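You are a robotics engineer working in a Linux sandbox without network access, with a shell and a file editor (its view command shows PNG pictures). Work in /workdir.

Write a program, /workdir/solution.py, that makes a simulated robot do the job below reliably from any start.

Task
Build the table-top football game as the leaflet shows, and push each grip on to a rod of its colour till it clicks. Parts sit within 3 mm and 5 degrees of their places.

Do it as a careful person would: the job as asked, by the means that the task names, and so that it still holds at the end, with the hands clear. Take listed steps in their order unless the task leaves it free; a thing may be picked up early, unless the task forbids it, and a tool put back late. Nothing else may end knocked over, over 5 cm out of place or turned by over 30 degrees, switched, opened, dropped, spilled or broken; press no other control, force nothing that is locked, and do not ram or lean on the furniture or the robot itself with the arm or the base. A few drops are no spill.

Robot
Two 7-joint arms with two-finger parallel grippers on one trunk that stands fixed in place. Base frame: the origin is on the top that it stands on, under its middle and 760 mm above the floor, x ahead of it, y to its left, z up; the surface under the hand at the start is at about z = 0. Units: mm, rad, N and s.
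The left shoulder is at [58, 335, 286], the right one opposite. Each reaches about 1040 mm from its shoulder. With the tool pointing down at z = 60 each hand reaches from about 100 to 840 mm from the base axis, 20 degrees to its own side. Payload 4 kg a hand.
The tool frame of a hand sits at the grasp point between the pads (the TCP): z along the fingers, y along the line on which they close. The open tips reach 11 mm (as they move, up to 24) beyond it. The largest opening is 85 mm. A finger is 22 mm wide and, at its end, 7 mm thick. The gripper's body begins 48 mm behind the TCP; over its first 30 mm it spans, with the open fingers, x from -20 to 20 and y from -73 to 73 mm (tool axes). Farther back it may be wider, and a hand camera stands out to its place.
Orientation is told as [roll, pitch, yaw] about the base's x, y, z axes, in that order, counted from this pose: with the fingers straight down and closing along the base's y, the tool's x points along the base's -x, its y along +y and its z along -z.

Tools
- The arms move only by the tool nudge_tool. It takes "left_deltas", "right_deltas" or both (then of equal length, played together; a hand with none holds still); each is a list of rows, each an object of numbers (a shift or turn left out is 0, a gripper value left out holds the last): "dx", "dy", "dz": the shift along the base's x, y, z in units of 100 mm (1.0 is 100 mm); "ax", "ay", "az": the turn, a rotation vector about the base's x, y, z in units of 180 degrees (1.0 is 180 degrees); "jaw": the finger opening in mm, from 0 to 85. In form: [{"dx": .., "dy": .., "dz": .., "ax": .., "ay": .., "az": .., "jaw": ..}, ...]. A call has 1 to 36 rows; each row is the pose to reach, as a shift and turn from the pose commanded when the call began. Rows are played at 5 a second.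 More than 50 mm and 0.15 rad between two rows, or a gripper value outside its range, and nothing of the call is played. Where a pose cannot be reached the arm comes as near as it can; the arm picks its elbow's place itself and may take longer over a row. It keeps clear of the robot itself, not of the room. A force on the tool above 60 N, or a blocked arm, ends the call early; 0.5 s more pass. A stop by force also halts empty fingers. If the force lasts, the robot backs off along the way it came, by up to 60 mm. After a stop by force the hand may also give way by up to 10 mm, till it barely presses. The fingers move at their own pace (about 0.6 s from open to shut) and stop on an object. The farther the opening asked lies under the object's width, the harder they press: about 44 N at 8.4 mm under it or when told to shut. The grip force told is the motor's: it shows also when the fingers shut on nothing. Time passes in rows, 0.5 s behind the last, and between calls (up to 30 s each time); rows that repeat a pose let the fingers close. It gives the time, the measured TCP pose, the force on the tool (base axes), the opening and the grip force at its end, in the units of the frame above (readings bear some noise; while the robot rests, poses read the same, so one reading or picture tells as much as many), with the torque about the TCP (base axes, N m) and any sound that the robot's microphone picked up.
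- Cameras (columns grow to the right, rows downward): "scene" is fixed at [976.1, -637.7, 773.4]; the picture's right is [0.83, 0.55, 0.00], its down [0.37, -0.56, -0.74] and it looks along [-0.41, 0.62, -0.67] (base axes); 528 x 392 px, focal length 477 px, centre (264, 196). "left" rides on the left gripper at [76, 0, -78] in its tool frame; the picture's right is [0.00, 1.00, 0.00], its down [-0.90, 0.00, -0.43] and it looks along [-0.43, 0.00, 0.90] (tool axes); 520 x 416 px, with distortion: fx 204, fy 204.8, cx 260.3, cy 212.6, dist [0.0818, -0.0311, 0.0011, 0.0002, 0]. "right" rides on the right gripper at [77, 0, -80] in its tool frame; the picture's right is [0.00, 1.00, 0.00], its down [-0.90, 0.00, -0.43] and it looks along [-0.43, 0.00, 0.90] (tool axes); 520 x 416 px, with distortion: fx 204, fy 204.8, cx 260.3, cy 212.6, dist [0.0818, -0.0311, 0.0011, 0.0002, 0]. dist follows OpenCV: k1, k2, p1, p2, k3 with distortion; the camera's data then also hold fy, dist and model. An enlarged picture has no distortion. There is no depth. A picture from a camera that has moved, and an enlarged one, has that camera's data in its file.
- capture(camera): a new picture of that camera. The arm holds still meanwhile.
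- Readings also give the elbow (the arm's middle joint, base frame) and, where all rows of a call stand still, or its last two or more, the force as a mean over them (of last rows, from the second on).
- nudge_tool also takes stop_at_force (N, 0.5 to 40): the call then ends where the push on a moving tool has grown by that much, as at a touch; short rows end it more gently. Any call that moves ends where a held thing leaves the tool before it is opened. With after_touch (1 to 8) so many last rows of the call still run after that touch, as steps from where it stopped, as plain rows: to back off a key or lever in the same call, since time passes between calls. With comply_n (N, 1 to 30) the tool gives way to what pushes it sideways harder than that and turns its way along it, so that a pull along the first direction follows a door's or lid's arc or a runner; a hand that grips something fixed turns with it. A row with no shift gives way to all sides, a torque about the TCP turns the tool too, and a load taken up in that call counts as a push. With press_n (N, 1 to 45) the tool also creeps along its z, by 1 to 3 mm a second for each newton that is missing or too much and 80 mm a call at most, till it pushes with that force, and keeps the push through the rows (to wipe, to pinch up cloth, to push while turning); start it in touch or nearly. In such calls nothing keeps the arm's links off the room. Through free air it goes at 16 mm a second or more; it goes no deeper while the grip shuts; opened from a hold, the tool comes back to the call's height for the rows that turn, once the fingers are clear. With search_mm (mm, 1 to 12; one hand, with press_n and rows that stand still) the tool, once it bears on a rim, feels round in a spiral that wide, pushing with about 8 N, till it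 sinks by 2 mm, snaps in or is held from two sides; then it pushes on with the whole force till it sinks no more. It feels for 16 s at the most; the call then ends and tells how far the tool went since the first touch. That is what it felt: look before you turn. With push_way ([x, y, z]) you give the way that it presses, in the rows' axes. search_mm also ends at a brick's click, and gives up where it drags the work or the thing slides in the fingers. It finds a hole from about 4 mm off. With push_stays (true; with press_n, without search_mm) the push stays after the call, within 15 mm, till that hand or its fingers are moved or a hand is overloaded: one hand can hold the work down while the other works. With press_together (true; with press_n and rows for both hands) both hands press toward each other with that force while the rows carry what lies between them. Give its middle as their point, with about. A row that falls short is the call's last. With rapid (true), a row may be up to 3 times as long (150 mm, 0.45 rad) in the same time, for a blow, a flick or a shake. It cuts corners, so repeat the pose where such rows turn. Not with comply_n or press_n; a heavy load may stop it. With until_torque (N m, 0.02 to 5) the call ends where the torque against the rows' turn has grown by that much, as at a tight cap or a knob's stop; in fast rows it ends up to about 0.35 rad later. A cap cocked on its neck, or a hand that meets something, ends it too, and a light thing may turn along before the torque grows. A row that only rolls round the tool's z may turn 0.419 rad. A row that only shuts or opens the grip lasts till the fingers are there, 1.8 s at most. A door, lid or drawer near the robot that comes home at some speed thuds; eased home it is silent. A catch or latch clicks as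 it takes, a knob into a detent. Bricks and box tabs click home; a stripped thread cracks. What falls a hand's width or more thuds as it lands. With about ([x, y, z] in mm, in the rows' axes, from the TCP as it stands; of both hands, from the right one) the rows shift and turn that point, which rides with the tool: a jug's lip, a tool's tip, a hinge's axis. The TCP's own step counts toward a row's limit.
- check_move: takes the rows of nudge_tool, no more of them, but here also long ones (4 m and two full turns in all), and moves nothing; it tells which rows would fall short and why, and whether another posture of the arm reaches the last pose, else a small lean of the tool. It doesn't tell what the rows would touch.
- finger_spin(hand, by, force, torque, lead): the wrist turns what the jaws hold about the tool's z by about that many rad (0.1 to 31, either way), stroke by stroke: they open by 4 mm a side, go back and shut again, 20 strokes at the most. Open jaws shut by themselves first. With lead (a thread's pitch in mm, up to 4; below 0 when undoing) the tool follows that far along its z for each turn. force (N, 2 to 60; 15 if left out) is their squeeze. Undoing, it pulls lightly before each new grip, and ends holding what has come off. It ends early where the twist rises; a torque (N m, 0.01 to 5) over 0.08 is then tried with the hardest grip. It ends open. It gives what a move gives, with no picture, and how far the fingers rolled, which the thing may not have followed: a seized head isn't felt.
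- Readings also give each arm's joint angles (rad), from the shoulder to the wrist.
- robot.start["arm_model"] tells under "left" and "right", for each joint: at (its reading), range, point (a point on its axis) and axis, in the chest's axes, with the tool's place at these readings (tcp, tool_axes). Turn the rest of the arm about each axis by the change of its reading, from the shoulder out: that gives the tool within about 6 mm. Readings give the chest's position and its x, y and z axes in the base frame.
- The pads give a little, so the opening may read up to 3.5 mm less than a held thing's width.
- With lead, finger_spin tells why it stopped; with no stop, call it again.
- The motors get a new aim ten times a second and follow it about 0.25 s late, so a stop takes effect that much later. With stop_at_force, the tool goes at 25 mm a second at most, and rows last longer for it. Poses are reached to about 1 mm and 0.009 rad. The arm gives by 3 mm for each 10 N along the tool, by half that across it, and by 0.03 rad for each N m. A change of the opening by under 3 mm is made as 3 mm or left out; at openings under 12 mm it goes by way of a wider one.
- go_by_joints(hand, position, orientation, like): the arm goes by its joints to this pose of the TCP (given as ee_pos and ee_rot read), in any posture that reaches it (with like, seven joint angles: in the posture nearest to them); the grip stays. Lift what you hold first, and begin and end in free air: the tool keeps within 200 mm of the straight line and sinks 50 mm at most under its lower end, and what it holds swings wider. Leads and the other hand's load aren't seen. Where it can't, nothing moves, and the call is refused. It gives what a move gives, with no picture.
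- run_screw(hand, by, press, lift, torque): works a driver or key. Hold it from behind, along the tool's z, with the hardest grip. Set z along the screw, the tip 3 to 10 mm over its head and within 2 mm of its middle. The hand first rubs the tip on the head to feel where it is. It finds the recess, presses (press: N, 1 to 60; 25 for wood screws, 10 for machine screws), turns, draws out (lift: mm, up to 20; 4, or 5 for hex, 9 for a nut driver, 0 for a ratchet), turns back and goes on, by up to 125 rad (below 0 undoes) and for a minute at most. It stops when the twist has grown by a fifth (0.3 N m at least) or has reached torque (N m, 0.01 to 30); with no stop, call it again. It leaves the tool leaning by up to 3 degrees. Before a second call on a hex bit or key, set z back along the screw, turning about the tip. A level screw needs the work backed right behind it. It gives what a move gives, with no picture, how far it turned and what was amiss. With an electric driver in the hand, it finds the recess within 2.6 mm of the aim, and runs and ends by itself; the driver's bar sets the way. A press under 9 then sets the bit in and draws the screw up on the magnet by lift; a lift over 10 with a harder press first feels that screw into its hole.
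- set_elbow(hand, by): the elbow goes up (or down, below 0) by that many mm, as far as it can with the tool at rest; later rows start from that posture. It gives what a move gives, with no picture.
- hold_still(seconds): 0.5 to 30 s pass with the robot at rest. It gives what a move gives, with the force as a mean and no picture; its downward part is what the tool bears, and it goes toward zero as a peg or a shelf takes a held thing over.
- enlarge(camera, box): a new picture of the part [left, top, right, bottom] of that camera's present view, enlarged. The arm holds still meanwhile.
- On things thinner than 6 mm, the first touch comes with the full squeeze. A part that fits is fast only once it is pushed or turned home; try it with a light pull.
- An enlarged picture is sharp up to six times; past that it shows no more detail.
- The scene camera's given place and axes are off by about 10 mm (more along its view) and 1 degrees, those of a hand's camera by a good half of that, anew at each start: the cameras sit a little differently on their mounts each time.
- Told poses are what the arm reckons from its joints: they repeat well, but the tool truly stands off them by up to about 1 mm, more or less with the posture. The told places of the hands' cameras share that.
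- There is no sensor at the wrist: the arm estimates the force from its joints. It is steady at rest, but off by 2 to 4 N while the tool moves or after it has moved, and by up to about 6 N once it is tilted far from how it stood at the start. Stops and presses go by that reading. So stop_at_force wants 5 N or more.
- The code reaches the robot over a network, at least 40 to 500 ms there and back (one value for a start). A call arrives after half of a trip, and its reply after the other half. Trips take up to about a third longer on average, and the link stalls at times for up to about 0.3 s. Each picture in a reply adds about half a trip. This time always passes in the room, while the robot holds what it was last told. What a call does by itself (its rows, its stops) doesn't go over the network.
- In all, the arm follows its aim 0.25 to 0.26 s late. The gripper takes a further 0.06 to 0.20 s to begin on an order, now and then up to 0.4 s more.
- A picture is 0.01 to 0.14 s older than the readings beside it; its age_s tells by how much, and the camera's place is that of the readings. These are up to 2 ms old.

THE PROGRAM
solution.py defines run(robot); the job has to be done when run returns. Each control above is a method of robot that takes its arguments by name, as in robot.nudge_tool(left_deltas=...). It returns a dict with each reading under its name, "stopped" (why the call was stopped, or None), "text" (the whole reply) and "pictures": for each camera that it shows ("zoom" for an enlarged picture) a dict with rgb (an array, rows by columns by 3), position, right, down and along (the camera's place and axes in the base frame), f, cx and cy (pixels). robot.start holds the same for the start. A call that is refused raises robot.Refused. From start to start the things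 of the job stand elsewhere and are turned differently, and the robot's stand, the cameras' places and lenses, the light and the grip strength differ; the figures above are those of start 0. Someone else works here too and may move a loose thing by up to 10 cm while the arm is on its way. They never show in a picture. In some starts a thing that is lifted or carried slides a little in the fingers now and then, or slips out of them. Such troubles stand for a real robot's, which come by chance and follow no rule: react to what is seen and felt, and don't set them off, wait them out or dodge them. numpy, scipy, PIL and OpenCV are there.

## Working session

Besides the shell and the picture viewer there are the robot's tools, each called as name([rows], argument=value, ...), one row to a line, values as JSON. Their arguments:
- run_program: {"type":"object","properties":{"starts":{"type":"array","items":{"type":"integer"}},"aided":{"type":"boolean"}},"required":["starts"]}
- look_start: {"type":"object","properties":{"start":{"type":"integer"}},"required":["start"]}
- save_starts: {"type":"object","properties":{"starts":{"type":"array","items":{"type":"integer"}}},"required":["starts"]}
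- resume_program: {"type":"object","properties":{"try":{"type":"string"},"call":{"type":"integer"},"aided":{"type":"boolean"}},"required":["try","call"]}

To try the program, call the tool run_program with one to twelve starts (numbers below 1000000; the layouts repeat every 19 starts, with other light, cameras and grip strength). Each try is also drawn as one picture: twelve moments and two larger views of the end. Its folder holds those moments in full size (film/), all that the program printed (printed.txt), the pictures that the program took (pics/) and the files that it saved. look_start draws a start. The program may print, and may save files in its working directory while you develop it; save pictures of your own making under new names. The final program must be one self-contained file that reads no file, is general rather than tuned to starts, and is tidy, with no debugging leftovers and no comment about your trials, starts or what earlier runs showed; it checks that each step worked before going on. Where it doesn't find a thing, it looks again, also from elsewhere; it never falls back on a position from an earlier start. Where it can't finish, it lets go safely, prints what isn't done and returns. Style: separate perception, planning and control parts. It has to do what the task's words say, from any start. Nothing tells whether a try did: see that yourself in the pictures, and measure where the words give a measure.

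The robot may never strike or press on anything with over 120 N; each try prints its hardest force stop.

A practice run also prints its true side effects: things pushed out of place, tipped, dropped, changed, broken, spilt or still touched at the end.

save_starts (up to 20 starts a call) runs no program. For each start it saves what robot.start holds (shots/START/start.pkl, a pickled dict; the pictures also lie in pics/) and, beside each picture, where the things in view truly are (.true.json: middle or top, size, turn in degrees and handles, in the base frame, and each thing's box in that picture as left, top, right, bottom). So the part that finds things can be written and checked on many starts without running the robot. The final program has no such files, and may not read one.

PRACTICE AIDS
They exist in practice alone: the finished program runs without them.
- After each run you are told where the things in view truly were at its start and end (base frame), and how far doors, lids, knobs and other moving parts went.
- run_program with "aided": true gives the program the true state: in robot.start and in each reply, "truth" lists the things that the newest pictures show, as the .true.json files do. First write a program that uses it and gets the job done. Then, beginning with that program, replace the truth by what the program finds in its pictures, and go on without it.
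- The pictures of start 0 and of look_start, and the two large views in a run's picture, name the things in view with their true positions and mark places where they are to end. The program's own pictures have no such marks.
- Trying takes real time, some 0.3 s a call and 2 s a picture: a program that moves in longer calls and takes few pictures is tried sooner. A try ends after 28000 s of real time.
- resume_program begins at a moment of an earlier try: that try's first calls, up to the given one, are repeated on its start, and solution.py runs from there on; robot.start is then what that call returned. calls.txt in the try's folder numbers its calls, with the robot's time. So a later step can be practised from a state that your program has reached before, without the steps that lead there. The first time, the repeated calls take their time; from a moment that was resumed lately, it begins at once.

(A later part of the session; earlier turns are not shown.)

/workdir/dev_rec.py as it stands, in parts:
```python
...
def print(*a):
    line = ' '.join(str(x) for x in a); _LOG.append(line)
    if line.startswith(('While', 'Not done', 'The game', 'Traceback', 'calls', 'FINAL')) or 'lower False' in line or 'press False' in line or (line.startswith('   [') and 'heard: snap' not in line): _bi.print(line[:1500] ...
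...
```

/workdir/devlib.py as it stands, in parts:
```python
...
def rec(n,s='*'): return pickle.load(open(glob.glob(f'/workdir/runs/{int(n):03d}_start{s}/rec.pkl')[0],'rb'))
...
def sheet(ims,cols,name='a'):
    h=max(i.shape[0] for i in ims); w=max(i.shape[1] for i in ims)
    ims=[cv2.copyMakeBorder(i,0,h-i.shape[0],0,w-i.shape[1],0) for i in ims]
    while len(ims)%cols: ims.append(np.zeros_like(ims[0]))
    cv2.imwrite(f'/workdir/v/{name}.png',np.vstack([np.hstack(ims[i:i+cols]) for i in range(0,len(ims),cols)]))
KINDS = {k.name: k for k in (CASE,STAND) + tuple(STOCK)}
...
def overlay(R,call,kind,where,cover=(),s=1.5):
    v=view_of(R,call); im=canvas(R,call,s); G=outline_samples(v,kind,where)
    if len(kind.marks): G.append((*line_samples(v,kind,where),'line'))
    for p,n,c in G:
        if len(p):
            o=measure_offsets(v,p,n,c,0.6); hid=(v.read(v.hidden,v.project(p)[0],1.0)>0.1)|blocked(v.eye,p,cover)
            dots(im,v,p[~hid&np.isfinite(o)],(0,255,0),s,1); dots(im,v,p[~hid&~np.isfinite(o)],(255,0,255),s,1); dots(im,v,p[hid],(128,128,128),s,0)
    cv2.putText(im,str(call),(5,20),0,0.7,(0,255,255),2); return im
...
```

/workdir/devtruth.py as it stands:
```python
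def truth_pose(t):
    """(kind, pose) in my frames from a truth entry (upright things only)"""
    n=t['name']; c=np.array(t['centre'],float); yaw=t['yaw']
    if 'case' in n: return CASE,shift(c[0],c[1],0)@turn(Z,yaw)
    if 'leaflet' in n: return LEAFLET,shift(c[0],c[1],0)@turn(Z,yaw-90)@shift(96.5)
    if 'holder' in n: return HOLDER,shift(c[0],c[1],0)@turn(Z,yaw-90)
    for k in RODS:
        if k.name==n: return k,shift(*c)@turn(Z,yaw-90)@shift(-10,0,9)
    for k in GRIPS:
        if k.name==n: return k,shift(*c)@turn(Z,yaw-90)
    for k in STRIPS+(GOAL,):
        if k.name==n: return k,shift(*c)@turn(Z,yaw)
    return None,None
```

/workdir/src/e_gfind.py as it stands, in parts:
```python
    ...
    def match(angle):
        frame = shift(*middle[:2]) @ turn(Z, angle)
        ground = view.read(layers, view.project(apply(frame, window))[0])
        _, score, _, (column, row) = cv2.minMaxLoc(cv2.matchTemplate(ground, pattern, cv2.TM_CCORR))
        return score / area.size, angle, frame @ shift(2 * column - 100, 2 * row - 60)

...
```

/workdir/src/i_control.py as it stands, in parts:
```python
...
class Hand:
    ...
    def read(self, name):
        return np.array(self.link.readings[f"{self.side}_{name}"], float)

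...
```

run_program(starts=[8,12,4,5,13,15,16,11], aided=true)

```text
start 8: the program ran to its end; ended at 1064 s after 508 calls; force stops 0; side effects: none; picture: runs/021_start8/film.png
truly, at the start (base frame, mm): football game case middle [525.0, 25.0, 41.0], turned 90.0 degrees; red defence rod middle [560.0, -323.0, 34.0], turned 82.0 degrees; blue attack rod middle [553.0, -231.0, 34.0], turned -98.0 degrees; red attack rod middle [554.0, -368.0, 34.0], turned 82.0 degrees; blue defence rod middle [547.0, -276.0, 34.0], turned -98.0 degrees; goal middle [332.0, 324.0, 21.0], turned 101.0 degrees; side rail middle [503.0, 256.0, 6.0], turned -179.0 degrees; red end bar middle [623.0, 372.0, 6.0], turned -175.0 degrees; goal middle [383.0, 442.0, 21.0], turned 74.0 degrees; side rail middle [547.0, 305.0, 6.0], turned 175.0 degrees; blue end bar middle [606.0, 444.0, 6.0], turned 177.0 degrees; red grip middle [688.0, -24.0, 8.0], turned 91.0 degrees; blue grip middle [388.0, -167.0, 8.0], turned -78.0 degrees; red grip middle [696.0, -170.0, 8.0], turned 111.0 degrees; blue grip middle [401.0, -109.0, 8.0], turned -116.0 degrees; rod holder middle [553.0, -299.0, 23.0], turned 82.0 degrees
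truly, at the end (base frame, mm): football game case middle [525.0, 25.0, 41.0], turned 90.0 degrees; red defence rod middle [535.0, -65.0, 40.0], turned 90.0 degrees; blue attack rod middle [516.0, -4.0, 40.0], turned -90.0 degrees; red attack rod middle [535.0, 55.0, 40.0], turned 90.0 degrees; blue defence rod middle [515.0, 116.0, 40.0], turned -90.0 degrees; goal middle [525.0, -128.0, 33.0], turned -90.0 degrees; side rail middle [445.0, 25.0, 60.0], turned 90.0 degrees; red end bar middle [526.0, -117.0, 72.0], turned -180.0 degrees; goal middle [525.0, 178.0, 33.0], turned 90.0 degrees; side rail middle [605.0, 26.0, 60.0], turned 90.0 degrees; blue end bar middle [525.0, 168.0, 72.0], turned 0.0 degrees; red grip middle [652.0, -64.0, 49.0], turned 90.0 degrees; blue grip middle [399.0, -5.0, 49.0], turned -90.0 degrees; red grip middle [652.0, 56.0, 49.0], turned 90.0 degrees; blue grip middle [398.0, 115.0, 49.0], turned -90.0 degrees
While fitting the goal: the fingers did not get hold of the goal.
   [99 nudge_tool] stopped in row 5 (left hand): the force on the tool changed by as much as was asked; the commanded pose now lies on the row's line, as far along as the
  lower False [-0.19  0.11 60.26] [ 0.2  1.9 -0.2]
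   [106 nudge_tool] stopped in row 5 (left hand): the force on the tool changed by as much as was asked; the commanded pose now lies on the row's line, as far along as th
  lower False [ 0.33 -0.14 60.32] [ 0.   0.6 -1. ]
While fitting the goal: the goal does not sit in the fingers as it should.
   [251 nudge_tool] stopped in row 6 (left hand): the held thing left the tool; the commanded pose is now the measured one | stopped in row 6 (left hand): the held thing 
While fitting the blue end bar: the left hand did not get to [524.  88. 182.]: stopped in row 6 (left hand): the held thing left the tool; the commanded pose is now the m
The game is built.
calls 508 cpu 166

start 12: the program ran to its end; ended at 983 s after 451 calls; force stops 0; side effects: none; picture: runs/021_start12/film.png
truly, at the start (base frame, mm): football game case middle [495.0, -318.0, 41.0], turned 45.0 degrees; red defence rod middle [258.0, -591.0, 34.0], turned 35.0 degrees; blue attack rod middle [320.0, -522.0, 34.0], turned -145.0 degrees; red attack rod middle [221.0, -616.0, 34.0], turned 35.0 degrees; blue defence rod middle [283.0, -548.0, 34.0], turned -145.0 degrees; goal middle [596.0, 67.0, 21.0], turned 47.0 degrees; side rail middle [644.0, -177.0, 6.0], turned 133.0 degrees; red end bar middle [796.0, -136.0, 6.0], turned 130.0 degrees; goal middle [717.0, 60.0, 21.0], turned 35.0 degrees; side rail middle [628.0, -51.0, 6.0], turned 132.0 degrees; blue end bar middle [842.0, -65.0, 6.0], turned 141.0 degrees; red grip middle [524.0, -470.0, 8.0], turned 32.0 degrees; blue grip middle [278.0, -362.0, 8.0], turned -133.0 degrees; red grip middle [478.0, -511.0, 8.0], turned 52.0 degrees; blue grip middle [330.0, -290.0, 8.0], turned -165.0 degrees; rod holder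 middle [271.0, -569.0, 23.0], turned 35.0 degrees
truly, at the end (base frame, mm): football game case middle [495.0, -318.0, 41.0], turned 45.0 degrees; red defence rod middle [438.0, -389.0, 40.0], turned 45.0 degrees; blue attack rod middle [467.0, -332.0, 40.0], turned -135.0 degrees; red attack rod middle [524.0, -304.0, 40.0], turned 45.0 degrees; blue defence rod middle [552.0, -247.0, 40.0], turned -135.0 degrees; goal middle [387.0, -427.0, 33.0], turned -135.0 degrees; side rail middle [439.0, -261.0, 60.0], turned 45.0 degrees; red end bar middle [395.0, -419.0, 72.0], turned -45.0 degrees; goal middle [603.0, -210.0, 33.0], turned 45.0 degrees; side rail middle [552.0, -375.0, 60.0], turned -135.0 degrees; blue end bar middle [597.0, -217.0, 72.0], turned 135.0 degrees; red grip middle [606.0, -387.0, 49.0], turned 45.0 degrees; blue grip middle [385.0, -249.0, 49.0], turned -135.0 degrees; red grip middle [521.0, -472.0, 49.0], turned 45.0 degrees; blue grip middle [470.0, -165.0, 49.0], turned -135.0 degrees; rod holder middle [270.0, -570.0, 23.0], turned 35.0 degrees
   [161 nudge_tool] stopped in row 8 (right hand): the force on the tool changed by as much as was asked; the commanded pose now lies on the row's line, as far along as t
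  lower False [-0.93  0.05 44.91] [ 0.5 -0.3 -1.5]
While fitting the side rail: the side rail does not sit in the fingers as it should.
The game is built.
calls 451 cpu 142

start 4: the program ran to its end; ended at 865 s after 320 calls; force stops 0; side effects: none; picture: runs/021_start4/film.png
truly, at the start (base frame, mm): football game case middle [495.0, -389.0, 41.0], turned 45.0 degrees; red defence rod middle [186.0, -572.0, 34.0], turned 51.0 degrees; blue attack rod middle [228.0, -489.0, 34.0], turned -129.0 degrees; red attack rod middle [158.0, -607.0, 34.0], turned 51.0 degrees; blue defence rod middle [199.0, -524.0, 34.0], turned -129.0 degrees; goal middle [584.0, -3.0, 21.0], turned 45.0 degrees; side rail middle [693.0, -258.0, 6.0], turned 132.0 degrees; red end bar middle [776.0, -200.0, 6.0], turned 126.0 degrees; goal middle [652.0, 30.0, 21.0], turned 52.0 degrees; side rail middle [689.0, -195.0, 6.0], turned 135.0 degrees; blue end bar middle [828.0, -152.0, 6.0], turned 140.0 degrees; red grip middle [597.0, -528.0, 8.0], turned 37.0 degrees; blue grip middle [270.0, -436.0, 8.0], turned -135.0 degrees; red grip middle [535.0, -572.0, 8.0], turned 25.0 degrees; blue grip middle [396.0, -311.0, 8.0], turned -102.0 degrees; football game leaflet middle [308.0, -169.0, 133.0], turned 44.0 degrees
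truly, at the end (base frame, mm): football game case middle [495.0, -389.0, 41.0], turned 45.0 degrees; red defence rod middle [186.0, -572.0, 34.0], turned 51.0 degrees; blue attack rod middle [228.0, -489.0, 34.0], turned -129.0 degrees; red attack rod middle [158.0, -607.0, 34.0], turned 51.0 degrees; blue defence rod middle [199.0, -524.0, 34.0], turned -129.0 degrees; goal middle [425.0, -474.0, 33.0], turned 59.0 degrees; side rail middle [693.0, -258.0, 6.0], turned 132.0 degrees; red end bar middle [776.0, -200.0, 6.0], turned 126.0 degrees; goal middle [652.0, 28.0, 21.0], turned 53.0 degrees; side rail middle [689.0, -195.0, 6.0], turned 135.0 degrees; blue end bar middle [828.0, -152.0, 6.0], turned 140.0 degrees; red grip middle [597.0, -528.0, 8.0], turned 37.0 degrees; blue grip middle [270.0, -436.0, 8.0], turned -135.0 degrees; red grip middle [524.0, 125.0, 9.0], turned -135.0 degrees; blue grip middle [424.0, 150.0, 8.0], turned -45.0 degrees; rod holder middle [193.0, -548.0, 23.0], turned 51.0 degrees
   [83 nudge_tool] stopped in row 4 (right hand): the held thing left the tool; the commanded pose is now the measured one | heard: thud / stopped in row 4 (right hand): 
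While fitting the goal: the right hand did not get to [ 469. -417.  153.]: stopped in row 4 (right hand): the held thing left the tool; the commanded pose is now the meas
   [128] REFUSED go_by_joints it found no way there; nothing moved
While fitting the goal: the case is not where it was.
While fitting the goal: the case is not where it was.
While fitting the goal: the case is not where it was.
While fitting the goal: the case is not where it was.
Not done: fitting the goal; fitting the goal; fitting the red defence rod; fitting the red attack rod; fitting the blue attack rod; fitting the blue defence rod; fitting 
calls 320 cpu 180

start 5: the program ran to its end; ended at 1260 s after 528 calls; force stops 0; side effects: none; picture: runs/021_start5/film.png
truly, at the start (base frame, mm): football game case middle [524.0, 11.0, 41.0], turned 178.0 degrees; red defence rod middle [489.0, -331.0, 34.0], turned 74.0 degrees; blue attack rod middle [494.0, -239.0, 34.0], turned -106.0 degrees; red attack rod middle [476.0, -375.0, 34.0], turned 74.0 degrees; blue defence rod middle [482.0, -283.0, 34.0], turned -106.0 degrees; goal middle [454.0, 360.0, 21.0], turned 111.0 degrees; side rail middle [549.0, 220.0, 6.0], turned -164.0 degrees; red end bar middle [617.0, 359.0, 6.0], turned 173.0 degrees; goal middle [320.0, 397.0, 21.0], turned 87.0 degrees; side rail middle [525.0, 305.0, 6.0], turned -179.0 degrees; blue end bar middle [606.0, 421.0, 6.0], turned 174.0 degrees; red grip middle [635.0, -121.0, 8.0], turned 109.0 degrees; blue grip middle [409.0, -158.0, 8.0], turned -102.0 degrees; red grip middle [672.0, -200.0, 8.0], turned 125.0 degrees; blue grip middle [429.0, -106.0, 8.0], turned -87.0 degrees; rod holder middle [485.0, -307.0, 23.0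], turned 74.0 degrees
truly, at the end (base frame, mm): football game case middle [522.0, 17.0, 41.0], turned 179.0 degrees; red defence rod middle [613.0, 24.0, 40.0], turned 178.0 degrees; blue attack rod middle [552.0, 6.0, 40.0], turned -2.0 degrees; red attack rod middle [493.0, 29.0, 40.0], turned 178.0 degrees; blue defence rod middle [432.0, 20.0, 40.0], turned -2.0 degrees; goal middle [675.0, 13.0, 33.0], turned -2.0 degrees; side rail middle [525.0, 97.0, 60.0], turned 178.0 degrees; red end bar middle [665.0, 13.0, 72.0], turned 88.0 degrees; goal middle [369.0, 21.0, 33.0], turned 179.0 degrees; side rail middle [519.0, -62.0, 60.0], turned 179.0 degrees; blue end bar middle [379.0, 21.0, 72.0], turned 88.0 degrees; red grip middle [616.0, 141.0, 49.0], turned 178.0 degrees; blue grip middle [359.0, -214.0, 9.0], turned -129.0 degrees; red grip middle [496.0, 146.0, 49.0], turned 178.0 degrees; blue grip middle [476.0, -152.0, 8.0], turned -2.0 degrees
ne | stops so far: 1
   [452 nudge_tool] None | stops so far: 1
   [453 nudge_tool] None | stops so far: 1
   [454 go_by_joints] None | stops so far: 1
   [456 go_by_joints] None | stops so far: 1
   [458 go_by_joints] None | stops so far: 1
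   [460 go_by_joints] None | stops so far: 1
   [462 go_by_joints] None | stops so far: 1
   [464 go_by_joints] None | stops so far: 1
   [466 go_by_joints] None | stops so far: 1
   [467 go_by_joints] None | stops so far: 1
   [469 go_by_joints] None | stops so far: 1
   [471 go_by_joints] None | stops so far: 1
   [473 go_by_joints] None | stops so far: 1
   [474 go_by_joints] None | stops so far: 1
   [476 go_by_joints] None | stops so far: 1
   [478 nudge_tool] None | stops so far: 1
   [479 nudge_tool] None | stops so far: 1
   [480 nudge_tool] None | stops so far: 1
   [481 nudge_tool] None | stops so far: 1
While pushing a grip on to the blue defence rod: the blue defence rod is not in its notches.
   [484 nudge_tool] None | stops so far: 1
   [486 nudge_tool] None | stops so far: 1
   [487 nudge_tool] None | stops so far: 1
   [488 nudge_tool] None | stops so far: 1
   [489 nudge_tool] None | stops so far: 1
   [490 nudge_tool] None | stops so far: 1
   [491 go_by_joints] None | stops so far: 1
   [493 go_by_joints] None | stops so far: 1
   [495 go_by_joints] None | stops so far: 1
   [497 go_by_joints] None | stops so far: 1
   [499 go_by_joints] None | stops so far: 1
   [501 go_by_joints] None | stops so far: 1
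   [503 go_by_joints] None | stops so far: 1
   [504 go_by_joints] None | stops so far: 1
   [506 go_by_joints] None | stops so far: 1
   [508 go_by_joints] None | stops so far: 1
   [510 go_by_joints] None | stops so far: 1
   [511 go_by_joints] None | stops so far: 1
   [513 go_by_joints] None | stops so far: 1
   [515 nudge_tool] None | stops so far: 1
   [516 nudge_tool] None | stops so far: 1
   [517 nudge_tool] None | stops so far: 1
   [518 nudge_tool] None | stops so far: 1
While pushing a grip on to the blue defence rod: the blue defence rod is not in its notches.
   [521 nudge_tool] None | stops so far: 1
   [523 nudge_tool] None | stops so far: 1
   [524 nudge_tool] None | stops so far: 1
   [525 nudge_tool] None | stops so far: 1
   [526 nudge_tool] None | stops so far: 1
   [527 nudge_tool] None | stops so far: 1
   [528 go_by_joints] None | stops so far: 1
Not done: pushing a grip on to the blue defence rod; pushing a grip on to the blue attack rod; centring the rods.
calls 528 cpu 247

start 13: the program ran to its end; ended at 949 s after 351 calls; force stops 0; side effects: none; picture: runs/021_start13/film.png
truly, at the start (base frame, mm): football game case middle [461.0, -305.0, 41.0], turned -42.0 degrees; red defence rod middle [200.0, -530.0, 34.0], turned 54.0 degrees; blue attack rod middle [238.0, -446.0, 34.0], turned -126.0 degrees; red attack rod middle [173.0, -566.0, 34.0], turned 54.0 degrees; blue defence rod middle [211.0, -482.0, 34.0], turned -126.0 degrees; goal middle [607.0, 33.0, 21.0], turned 66.0 degrees; side rail middle [622.0, -123.0, 6.0], turned 135.0 degrees; red end bar middle [756.0, -113.0, 6.0], turned 132.0 degrees; goal middle [555.0, 103.0, 21.0], turned 42.0 degrees; side rail middle [658.0, -100.0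, 6.0], turned 133.0 degrees; blue end bar middle [802.0, -71.0, 6.0], turned 142.0 degrees; red grip middle [381.0, -479.0, 8.0], turned 39.0 degrees; blue grip middle [304.0, -348.0, 8.0], turned -135.0 degrees; red grip middle [445.0, -463.0, 8.0], turned 37.0 degrees; blue grip middle [272.0, -288.0, 8.0], turned -136.0 degrees; rod holder middle [206.0, -506.0, 23.0], turned 54.0 degrees
truly, at the end (base frame, mm): football game case middle [442.0, -248.0, 41.0], turned -15.0 degrees; red defence rod middle [351.0, -240.0, 40.0], turned -15.0 degrees; blue attack rod middle [414.0, -240.0, 40.0], turned 165.0 degrees; red attack rod middle [470.0, -262.0, 40.0], turned -15.0 degrees; blue defence rod middle [532.0, -262.0, 40.0], turned 165.0 degrees; goal middle [590.0, -287.0, 33.0], turned -14.0 degrees; side rail middle [423.0, -326.0, 60.0], turned 165.0 degrees; red end bar middle [756.0, -113.0, 6.0], turned 132.0 degrees; goal middle [294.0, -210.0, 33.0], turned 165.0 degrees; side rail middle [483.0, -127.0, 51.0], turned 146.0 degrees; blue end bar middle [802.0, -71.0, 6.0], turned 142.0 degrees; red grip middle [381.0, -479.0, 8.0], turned 39.0 degrees; blue grip middle [449.0, 176.0, 8.0], turned -132.0 degrees; red grip middle [501.0, -100.0, 8.0], turned 49.0 degrees; blue grip middle [265.0, -295.0, 8.0], turned -151.0 degrees
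  lower False [ 0.02  0.78 70.5 ] [ 1.  -0.3 -2.1]
   [197 nudge_tool] stopped in row 10 (right hand): the force on the tool changed by as much as was asked; the commanded pose now lies on the row's line, as far along as 
  lower False [ 0.63  0.31 43.89] [-0.6  0.5 -8.3]
   [199 nudge_tool] stopped in row 6 (right hand): the held thing left the tool; the commanded pose is now the measured one | heard: thud / stopped in row 6 (right hand):
While fitting the side rail: the right hand did not get to [ 527. -203.  215.]: stopped in row 6 (right hand): the held thing left the tool; the commanded pose is now the
While fitting the side rail: the part is not to be found.
While fitting the side rail: the part is not to be found.
While fitting the side rail: the part is not to be found.
While fitting the side rail: the part is not to be found.
Not done: fitting the side rail; fitting the blue end bar; fitting the red end bar; pushing a grip on to the red defence rod; pushing a grip on to the red attack rod; pus
calls 351 cpu 118

start 15: the program ran to its end; ended at 1621 s after 564 calls; force stops 0; side effects: none; picture: runs/021_start15/film.png
truly, at the start (base frame, mm): football game case middle [495.0, -389.0, 41.0], turned 45.0 degrees; red defence rod middle [176.0, -573.0, 34.0], turned 31.0 degrees; blue attack rod middle [243.0, -509.0, 34.0], turned -149.0 degrees; red attack rod middle [137.0, -596.0, 34.0], turned 31.0 degrees; blue defence rod middle [204.0, -533.0, 34.0], turned -149.0 degrees; goal middle [669.0, -117.0, 21.0], turned 42.0 degrees; side rail middle [666.0, -212.0, 6.0], turned 127.0 degrees; red end bar middle [796.0, -233.0, 6.0], turned 128.0 degrees; goal middle [738.0, -84.0, 21.0], turned 50.0 degrees; side rail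 middle [628.0, -457.0, 6.0], turned -145.0 degrees; blue end bar middle [858.0, -166.0, 6.0], turned 134.0 degrees; red grip middle [500.0, -599.0, 8.0], turned 33.0 degrees; blue grip middle [331.0, -364.0, 8.0], turned -133.0 degrees; red grip middle [425.0, -663.0, 8.0], turned 47.0 degrees; blue grip middle [308.0, -403.0, 8.0], turned -141.0 degrees; football game leaflet middle [300.0, -163.0, 133.0], turned 45.0 degrees
truly, at the end (base frame, mm): football game case middle [419.0, -136.0, 41.0], turned 81.0 degrees; red defence rod middle [417.0, -226.0, 40.0], turned 81.0 degrees; blue attack rod middle [412.0, -165.0, 40.0], turned -99.0 degrees; red attack rod middle [435.0, -108.0, 40.0], turned 81.0 degrees; blue defence rod middle [410.0, -55.0, 45.0], turned -92.0 degrees; goal middle [396.0, -287.0, 33.0], turned -99.0 degrees; side rail middle [498.0, -148.0, 60.0], turned 81.0 degrees; red end bar middle [397.0, -278.0, 67.0], turned -9.0 degrees; goal middle [443.0, 15.0, 33.0], turned 81.0 degrees; side rail middle [280.0, -541.0, 11.0], turned 40.0 degrees; blue end bar middle [441.0, 6.0, 67.0], turned 171.0 degrees; red grip middle [550.0, -126.0, 49.0], turned 81.0 degrees; blue grip middle [331.0, -364.0, 8.0], turned -134.0 degrees; red grip middle [532.0, -244.0, 49.0], turned 81.0 degrees; blue grip middle [308.0, -403.0, 8.0], turned -141.0 degrees; rod holder middle [190.0, -553.0, 23.0], turned 31.0 degrees
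While fitting the side rail: the fingers did not get hold of the side rail.
   [235 nudge_tool] stopped in row 4 (right hand): the force on the tool changed by as much as was asked; the commanded pose now lies on the row's line, as far along as t
  lower False [-0.28 -1.21 44.53] [-0.9 -1.  -0.9]
   [242 nudge_tool] stopped in row 6 (right hand): the force on the tool changed by as much as was asked; the commanded pose now lies on the row's line, as far along as t
  lower False [-2.01 -0.54 42.56] [-3.8 -3.4 -5.5]
While fitting the blue end bar: the case is not where it was.
   [247 nudge_tool] None | the right upper arm leant on something, up to 4 N
   [248] REFUSED nudge_tool row 1 steps farther than a row can; nothing moved
   [249 nudge_tool] None | the right upper arm leant on something, up to 6 N
   [250] REFUSED nudge_tool row 1 steps farther than a row can; nothing moved
  lower False [ 0.3   0.21 42.51] [-0.8 -1.1  1.1]
  lower False [ 0.36 -0.8  41.9 ] [-0.9 -1.9  0.7]
   [267 nudge_tool] stopped in row 10 (right hand): the force on the tool changed by as much as was asked; the commanded pose now lies on the row's line, as far along as 
   [336 nudge_tool] stopped in row 5 (right hand): the force on the tool changed by as much as was asked; the commanded pose now lies on the row's line, as far along as t
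  lower False [ 0.22 -0.09 44.87] [-0.4 -3.3 -0.6]
While pushing a grip on to the blue defence rod: no hand can bring the blue grip to its place.
While pushing a grip on to the blue defence rod: no hand can bring the blue grip to its place.
While pushing a grip on to the blue defence rod: no hand can bring the blue grip to its place.
While pushing a grip on to the blue defence rod: no hand can bring the blue grip to its place.
While pushing a grip on to the blue defence rod: no hand can bring the blue grip to its place.
Not done: pushing a grip on to the blue defence rod; pushing a grip on to the blue attack rod; centring the rods.
calls 564 cpu 672

start 16: the program ran to its end; ended at 1083 s after 468 calls; force stops 0; side effects: none; picture: runs/021_start16/film.png
truly, at the start (base frame, mm): football game case middle [625.0, 25.0, 41.0], turned 90.0 degrees; red defence rod middle [607.0, -320.0, 34.0], turned 84.0 degrees; blue attack rod middle [596.0, -229.0, 34.0], turned -96.0 degrees; red attack rod middle [602.0, -365.0, 34.0], turned 84.0 degrees; blue defence rod middle [591.0, -273.0, 34.0], turned -96.0 degrees; goal middle [447.0, 314.0, 21.0], turned 111.0 degrees; side rail middle [633.0, 251.0, 6.0], turned -177.0 degrees; red end bar middle [779.0, 30.0, 6.0], turned 81.0 degrees; goal middle [453.0, 431.0, 21.0], turned 118.0 degrees; side rail middle [670.0, 297.0, 6.0], turned -180.0 degrees; blue end bar middle [705.0, 398.0, 6.0], turned 146.0 degrees; red grip middle [759.0, -109.0, 8.0], turned 89.0 degrees; blue grip middle [502.0, -62.0, 8.0], turned -103.0 degrees; red grip middle [756.0, -222.0, 8.0], turned 77.0 degrees; blue grip middle [488.0, -117.0, 8.0], turned -94.0 degrees; football game leaflet middle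 [335.0, 29.0, 133.0], turned 92.0 degrees
truly, at the end (base frame, mm): football game case middle [624.0, 25.0, 41.0], turned 90.0 degrees; red defence rod middle [634.0, -65.0, 40.0], turned 90.0 degrees; blue attack rod middle [614.0, -5.0, 40.0], turned -90.0 degrees; red attack rod middle [634.0, 55.0, 40.0], turned 90.0 degrees; blue defence rod middle [615.0, 115.0, 40.0], turned -91.0 degrees; goal middle [623.0, -129.0, 33.0], turned -90.0 degrees; side rail middle [703.0, 25.0, 60.0], turned 90.0 degrees; red end bar middle [622.0, -118.0, 72.0], turned -1.0 degrees; goal middle [626.0, 178.0, 33.0], turned 90.0 degrees; side rail middle [544.0, 26.0, 60.0], turned 90.0 degrees; blue end bar middle [625.0, 168.0, 72.0], turned 179.0 degrees; red grip middle [751.0, -65.0, 49.0], turned 90.0 degrees; blue grip middle [497.0, -4.0, 49.0], turned -90.0 degrees; red grip middle [751.0, 54.0, 49.0], turned 90.0 degrees; blue grip middle [498.0, 116.0, 49.0], turned -91.0 degrees
While fitting the red end bar: the fingers did not get hold of the red end bar.
While pushing a grip on to the red defence rod: the fingers did not get hold of the red grip.
The game is built.
calls 468 cpu 213

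start 11: the program ran to its end; ended at 889 s after 407 calls; force stops 0; side effects: none; picture: runs/021_start11/film.png
truly, at the start (base frame, mm): football game case middle [575.0, 25.0, 41.0], turned 90.0 degrees; red defence rod middle [681.0, -333.0, 34.0], turned 91.0 degrees; blue attack rod middle [659.0, -244.0, 34.0], turned -89.0 degrees; red attack rod middle [682.0, -378.0, 34.0], turned 91.0 degrees; blue defence rod middle [660.0, -288.0, 34.0], turned -89.0 degrees; goal middle [494.0, 372.0, 21.0], turned 90.0 degrees; side rail middle [550.0, 230.0, 6.0], turned -179.0 degrees; red end bar middle [645.0, 366.0, 6.0], turned 178.0 degrees; goal middle [510.0, 438.0, 21.0], turned 110.0 degrees; side rail middle [564.0, 311.0, 6.0], turned -175.0 degrees; blue end bar middle [660.0, 440.0, 6.0], turned -172.0 degrees; red grip middle [717.0, -90.0, 8.0], turned 97.0 degrees; blue grip middle [411.0, -85.0, 8.0], turned -96.0 degrees; red grip middle [740.0, -143.0, 8.0], turned 80.0 degrees; blue grip middle [427.0, -120.0, 8.0], turned -90.0 degrees; football game leaflet middle [274.0, 33.0, 133.0], turned 90.0 degrees
truly, at the end (base frame, mm): football game case middle [576.0, 25.0, 41.0], turned 90.0 degrees; red defence rod middle [586.0, -65.0, 40.0], turned 90.0 degrees; blue attack rod middle [566.0, -5.0, 40.0], turned -90.0 degrees; red attack rod middle [586.0, 55.0, 40.0], turned 90.0 degrees; blue defence rod middle [566.0, 115.0, 40.0], turned -90.0 degrees; goal middle [575.0, -128.0, 33.0], turned -91.0 degrees; side rail middle [496.0, 26.0, 60.0], turned 90.0 degrees; red end bar middle [575.0, -117.0, 72.0], turned 180.0 degrees; goal middle [576.0, 178.0, 33.0], turned 90.0 degrees; side rail middle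 [655.0, 25.0, 60.0], turned -90.0 degrees; blue end bar middle [576.0, 169.0, 72.0], turned 180.0 degrees; red grip middle [703.0, -66.0, 49.0], turned 90.0 degrees; blue grip middle [449.0, 115.0, 49.0], turned -90.0 degrees; red grip middle [703.0, 55.0, 49.0], turned 90.0 degrees; blue grip middle [449.0, -5.0, 49.0], turned -90.0 degrees
   [271] REFUSED go_by_joints it found no way there; nothing moved
The game is built.
calls 407 cpu 119
```

```bash
cd /workdir && cat > show.sh <<'EOF'
#!/bin/bash
# show.sh RUN START FROM TO : log lines between calls
awk -v a=$3 -v b=$4 '{n=-1; if (match($0,/^ +\[?[0-9]+[] ]/)) {s=substr($0,RSTART,RLENGTH); gsub(/[^0-9]/,"",s); n=s+0; cur=n} if (cur>=a && cur<=b) print}' runs/$(printf %03d $1)_start$2/log.txt | grep -v "^  stock\|stops so far: [0-9]*$" | sed 's/  */ /g' | cut -c1-${5:-170}
EOF
chmod +x show.sh; ./show.sh 21 8 38 112; echo ......; ./show.sh 21 8 243 285;  echo; echo START4; ./show.sh 21 4 70 135
```

```text
 45 check_loose goal s0.68 v1.00 d[-0.1 0.4 -0.1 0. 0.1 -0.1] err(0.9 2.2 -0.6|-179.5)
 45 check_loose goal s0.97 v1.00 d[ 0. -0.4 -0.1 -0. -0.2 -0.1] err(0.9 2.2 -0.6|0.5)
 47 check_loose goal s0.88 v1.00 d[ 0.2 0.1 0.4 0. -0.1 -0. ] err(1.0 2.3 -0.1|0.5)
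 47 check_loose goal s0.66 v1.00 d[-0.1 -0.1 0.1 -0. -0. -0. ] err(0.9 2.3 -0.5|-179.6)
While fitting the goal: the fingers did not get hold of the goal.
 56 refind_case case s1.00 v1.00 d[ 0.4 -1. 0.3 -0. 0. 0.1] err(1.4 2.0 0.3|0.1)
 73 check_loose goal s0.87 v1.00 d[ 0.9 -0.9 0.3 -0. -0.3 -0.2] err(0.8 1.9 -0.2|0.3)
 73 check_loose goal s0.69 v1.00 d[-0.8 0.9 -0.1 0. 0.2 -0.2] err(0.7 1.9 -0.6|-179.7)
 took left cost 0.9 lean 0 open +14 width 54.7 to [ 523. -127. 33.]
 80 check_case case s1.00 v0.72 d[-1.1 -1.3 0.4 0.1 -0.1 -0.1] err(0.3 0.7 0.6|-0.0)
 82 check_load goal s0.79 v0.76 d[-0.4 0.6 -1. -0.2 -2.5 0. ] err(0.2 -0.7 0.1|-0.3 tilt 2)
 82 check_load goal s0.38 v0.67 d[ 6.7 -1.3 8.3 -1.4 -3.4 2.1] err(7.2 -2.6 9.4|1.8 tilt 2)
 lower True [ 1.08 -0.94 -0.31] [-0.3 0.3 1.3]
 88 sits goal s0.86 v0.96 d[ 0.4 -0.2 -0.4 -0. -0.3 0. ] err(0.1 -0.9 -0.3|0.0)
== fitting the goal call 88 t 232
 90 check_loose goal s0.88 v1.00 d[ 0.5 0.5 0.4 0. -0.2 -0.5] err(0.3 1.6 0.1|0.3)
 90 check_loose goal s0.69 v1.00 d[-0.4 -0.5 0. -0. 0.1 -0.5] err(0.2 1.6 -0.3|-179.7)
 took left cost 0.8 lean 0 open +14 width 54.7 to [524. 178. 33.]
 95 check_case case s1.00 v0.72 d[ 0.9 0.8 -0.5 -0.1 0.1 0. ] err(1.1 1.6 0.1|-0.0)
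 97 check_load goal s0.44 v0.73 d[ 0.2 -0.4 1. -0.1 -0.3 -0.2] err(1.1 1.1 0.3|0.2)
 97 check_load goal s0.67 v0.76 d[ 0.1 -3.8 0.9 -0.3 -0.3 0.1] err(1.1 -2.3 0.2|0.4)
 [99 nudge_tool] stopped in row 5 (left hand): the force on the tool changed by as much as was asked; the commanded pose now lies on the row's line, as far along as the t
 lower False [-0.19 0.11 60.26] [ 0.2 1.9 -0.2]
 102 check_case case s1.00 v0.72 d[-0. -0.2 -0.1 -0. 0. -0. ] err(1.1 1.4 0.0|-0.0)
 104 check_load goal s0.66 v0.76 d[-0. 0. 0.2 0.2 0.3 -0. ] err(1.4 -2.4 0.6|-0.1 tilt 1)
 104 check_load goal s0.39 v0.68 d[ 8.7 -1. 7.3 -0.8 15.2 0.9] err(10.1 -3.5 7.7|0.8 tilt 1)
 [106 nudge_tool] stopped in row 5 (left hand): the force on the tool changed by as much as was asked; the commanded pose now lies on the row's line, as far along as the 
 lower False [ 0.33 -0.14 60.32] [ 0. 0.6 -1. ]
 109 check_case case s1.00 v0.70 d[-0. 0. 0.1 0. 0. 0. ] err(1.1 1.4 0.2|0.0)
 111 check_load goal s0.41 v0.83 d[-3.9 0. -1.7 0.1 -2.8 -0. ] err(-3.6 -2.4 0.6|0.4 tilt 2)
 111 check_load goal s0.32 v0.49 d[17.5 -3.3 20.9 -0.3 6.1 0.1] err(17.9 -5.5 23.0|0.5 tilt 2)
While fitting the goal: the goal does not sit in the fingers as it should.
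......
 245 sits side rail s0.88 v0.88 d[ 1.8 -0. 0.3 0. 0. 0.1] err(-1.5 0.9 0.5|0.0)
== fitting the blue end bar call 245 t 550
 247 check_loose blue end bar s0.98 v1.00 d[-0.4 0.3 0.1 -0. 0. -0. ] err(0.2 -0.1 0.0|0.3)
 took left cost 0.1 lean 0 open +14 width 16.0 to [524. 168. 72.]
 [251 nudge_tool] stopped in row 6 (left hand): the held thing left the tool; the commanded pose is now the measured one | stopped in row 6 (left hand): the held thing le
While fitting the blue end bar: the left hand did not get to [524. 88. 182.]: stopped in row 6 (left hand): the held thing left the tool; the commanded pose is now the me
 258 refind_case case s1.00 v0.86 d[ 0.4 -0.9 0.6 0. 0.2 1.1] err(1.4 2.1 0.6|0.1)
 275 check_loose blue end bar s0.97 v1.00 d[ 0.3 -0.4 -0.9 0. 0. -0.1] err(1.1 0.1 -0.9|0.2)
 took left cost 4.5 lean 35 open +14 width 16.0 to [450. 250. 6.]
 281 check_load blue end bar s0.96 v0.84 d[ 0. -0.5 0.1 -0.2 -0.5 0.2] err(-1.5 0.3 -0.4|-0.1 tilt 1)
 281 check_load blue end bar s0.96 v0.83 d[ 0. -0.5 0.2 -0.2 -0.5 0.2] err(-1.5 0.3 -0.4|-0.1 tilt 1)
 lower True [ 0.59 0.01 -1.01] [-0.1 -1.2 -0.8]

START4
 71 check_load blue grip s1.00 v0.44 d[ 0.7 -0.2 -0.3 -0.1 0.2 -0. ] err(-0.6 1.3 0.2|-0.4)
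 71 check_load blue grip s1.00 v0.43 d[ 0.8 -0.2 -0.2 -0. 0.6 -0. ] err(-0.5 1.3 0.2|-0.4)
 lower True [-1.13 -0.14 0.23] [-2.3 0.9 2.5]
== fitting the goal call 76 t 268
 78 check_loose goal s0.92 v1.00 d[ 1. -0.4 -0.4 -0.1 -0.3 -0.4] err(0.2 -1.7 -0.5|-0.2)
 78 check_loose goal s0.65 v1.00 d[-0.9 0.3 -0.7 0. 0.2 -0.4] err(0.2 -1.6 -0.8|179.8)
 took right cost 0.8 lean 0 open +14 width 54.8 to [ 388. -498. 33.]
 [83 nudge_tool] stopped in row 4 (right hand): the held thing left the tool; the commanded pose is now the measured one | heard: thud / stopped in row 4 (right hand): th
While fitting the goal: the right hand did not get to [ 469. -417. 153.]: stopped in row 4 (right hand): the held thing left the tool; the commanded pose is now the measu
 90 refind_case case s0.88 v1.00 d[ 0.7 -0.2 -0.3 -0. 0.1 -0.1] err(-0.3 -2.2 -0.3|-0.1)
 [128] REFUSED go_by_joints it found no way there; nothing moved
 130 check_loose goal s0.99 v1.00 d[ 0.5 -0.7 -0.2 -0. -0. 0. ] err(-0.2 -1.4 -0.5|-0.4)
 130 check_loose goal s0.77 v1.00 d[-0.6 0.7 -0.1 0. -0. 0. ] err(-0.1 -1.4 -0.5|179.6)
 took right cost 1.9 lean 24 open +14 width 54.8 to [ 388. -499. 33.]
```

```bash
cd /workdir && cat > /tmp/t.py <<'EOF'
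exec(open('devlib.py').read())
R=rec(21,8); ims=[]
for c in (82,97):
    for f in [f for f in R['fits'] if f['call']==c]: ims.append(overlay(R,c,KINDS[f['kind']],f['pose'],[],1.2))
sheet(ims,2)
print([t for t in R['log'][96][2]['truth'] if t['name']=='goal'])
for k in range(46,54): n,kw,r=R['log'][k-1]; print(k,n,np.round(r['left_ee_pos'],1) if 'left_ee_pos' in r else '',r.get('left_width'),[ (t['centre'],t['yaw']) for t in r.get('truth',[]) if t['name']=='goal'])
for k in range(248,254): n,kw,r=R['log'][k-1]; print(k,n,np.round(r['left_ee_pos'],1) if 'left_ee_pos' in r else '',r.get('left_width'),r.get('left_gripper_force'),r['time'],[ (t['centre'],t['yaw'],t['tilt'],t['size']) for t in r.get('truth',[]) if t['name']=='blue end bar'])
print(R['log'][250][2]['text'][:900])
print([ (t['centre'],t['yaw'],t['tilt']) for t in R['log'][274][2]['truth'] if t['name']=='blue end bar'])
EOF
python3 /tmp/t.py
```

```text
[{'name': 'goal', 'centre': [525.0, -128.0, 33.0], 'size': [34.0, 64.0, 41.0], 'yaw': -90.0, 'tilt': 0, 'foot_top_z': [12.0, 53.0]}, {'name': 'goal', 'centre': [525.0, 179.0, 93.0], 'size': [34.0, 64.0, 41.0], 'yaw': 90.0, 'tilt': 0, 'foot_top_z': [72.0, 114.0]}]
46 nudge_tool [386.1 457.1 131. ] 85.3 [([332.0, 324.0, 21.0], 101.0), ([383.0, 442.0, 21.0], 74.0)]
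47 enlarge  None [([332.0, 324.0, 21.0], 101.0), ([383.0, 442.0, 21.0], 74.0)]
48 nudge_tool [386.5 457.4  36. ] 69.4 [([332.0, 324.0, 21.0], 101.0), ([307.0, 403.0, 21.0], 76.0)]
49 nudge_tool [386.5 457.4  36.2] 51.3 [([332.0, 324.0, 21.0], 101.0), ([307.0, 403.0, 21.0], 76.0)]
50 nudge_tool [386.5 457.4  36.1] 69.4 [([332.0, 324.0, 21.0], 101.0), ([307.0, 403.0, 21.0], 76.0)]
51 nudge_tool [386.7 457.  131.4] 69.4 [([332.0, 324.0, 21.0], 101.0), ([307.0, 403.0, 21.0], 76.0)]
52 nudge_tool [386.7 456.9 131.5] 85.3 [([332.0, 324.0, 21.0], 101.0), ([307.0, 403.0, 21.0], 76.0)]
53 go_by_joints [214.5 766.6 379.8] 85.3 [([332.0, 324.0, 21.0], 101.0), ([307.0, 403.0, 21.0], 76.0)]
248 nudge_tool [606.8 444.3  26. ] 29.6 0.0 560.4 [([606.0, 444.0, 6.0], 177.0, 0, [178.0, 16.0, 12.0])]
249 nudge_tool [606.9 444.8  26. ] 16.0 21.7 561.4 [([607.0, 445.0, 6.0], 177.0, 0, [178.0, 16.0, 12.0])]
250 nudge_tool [607.  444.5  71.5] 16.0 22.0 563.2 [([607.0, 445.0, 52.0], 177.0, 0, [178.0, 16.0, 12.0])]
251 nudge_tool [567.7 276.2 124.1] 5.4 0.1 566.0 [([580.0, 336.0, 6.0], -177.0, 0, [178.0, 16.0, 12.0])]
252 nudge_tool [568.1 275.9 123.7] 12.9 0.1 567.0 [([580.0, 336.0, 6.0], -177.0, 0, [178.0, 16.0, 12.0])]
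253 nudge_tool [567.  275.8 219.1] 12.9 0.0 569.1 [([580.0, 336.0, 6.0], -177.0, 0, [178.0, 16.0, 12.0])]
time: 566.0
left_ee_pos: [567.7, 276.2, 124.1]
left_ee_rot: [-0.003, 0.007, 3.119]
left_ft_force: [-0.1, 0.1, 0.6]
left_torque: [0.0, 0.06, 0.11]
left_width: 5.4
left_gripper_force: 0.1
left_joint angles: [-0.065, 0.675, -0.278, 1.545, 0.218, 0.944, -0.26]
left_elbow: [321.0, 352.0, 615.2]
right_ee_pos: [214.2, -766.3, 379.8]
right_ee_rot: [-0.002, -0.002, -2.779]
right_ft_force: [2.4, 0.9, 0.6]
right_torque: [0.07, 0.31, -0.13]
right_width: 85.3
right_gripper_force: 0.1
right_joint angles: [-1.407, 0.38, -0.284, 1.168, 0.106, 1.609, 1.51]
right_elbow: [78.9, -482.9, 677.1]
left joints allow a turn about the tool's z of: [4.014, -3.84]
chest position: [0.0, -0.0, 285.9]
chest axes: [[1.0, -0.0001, 0.0], [0.0001, 1.0, 0.0], [0.0, 0.0, 1.0]]
stopped in row 6 (left hand): the held thing left the tool; the commanded pose is now the measured one
[([580.0, 336.0, 6.0], -177.0, 0)]
```

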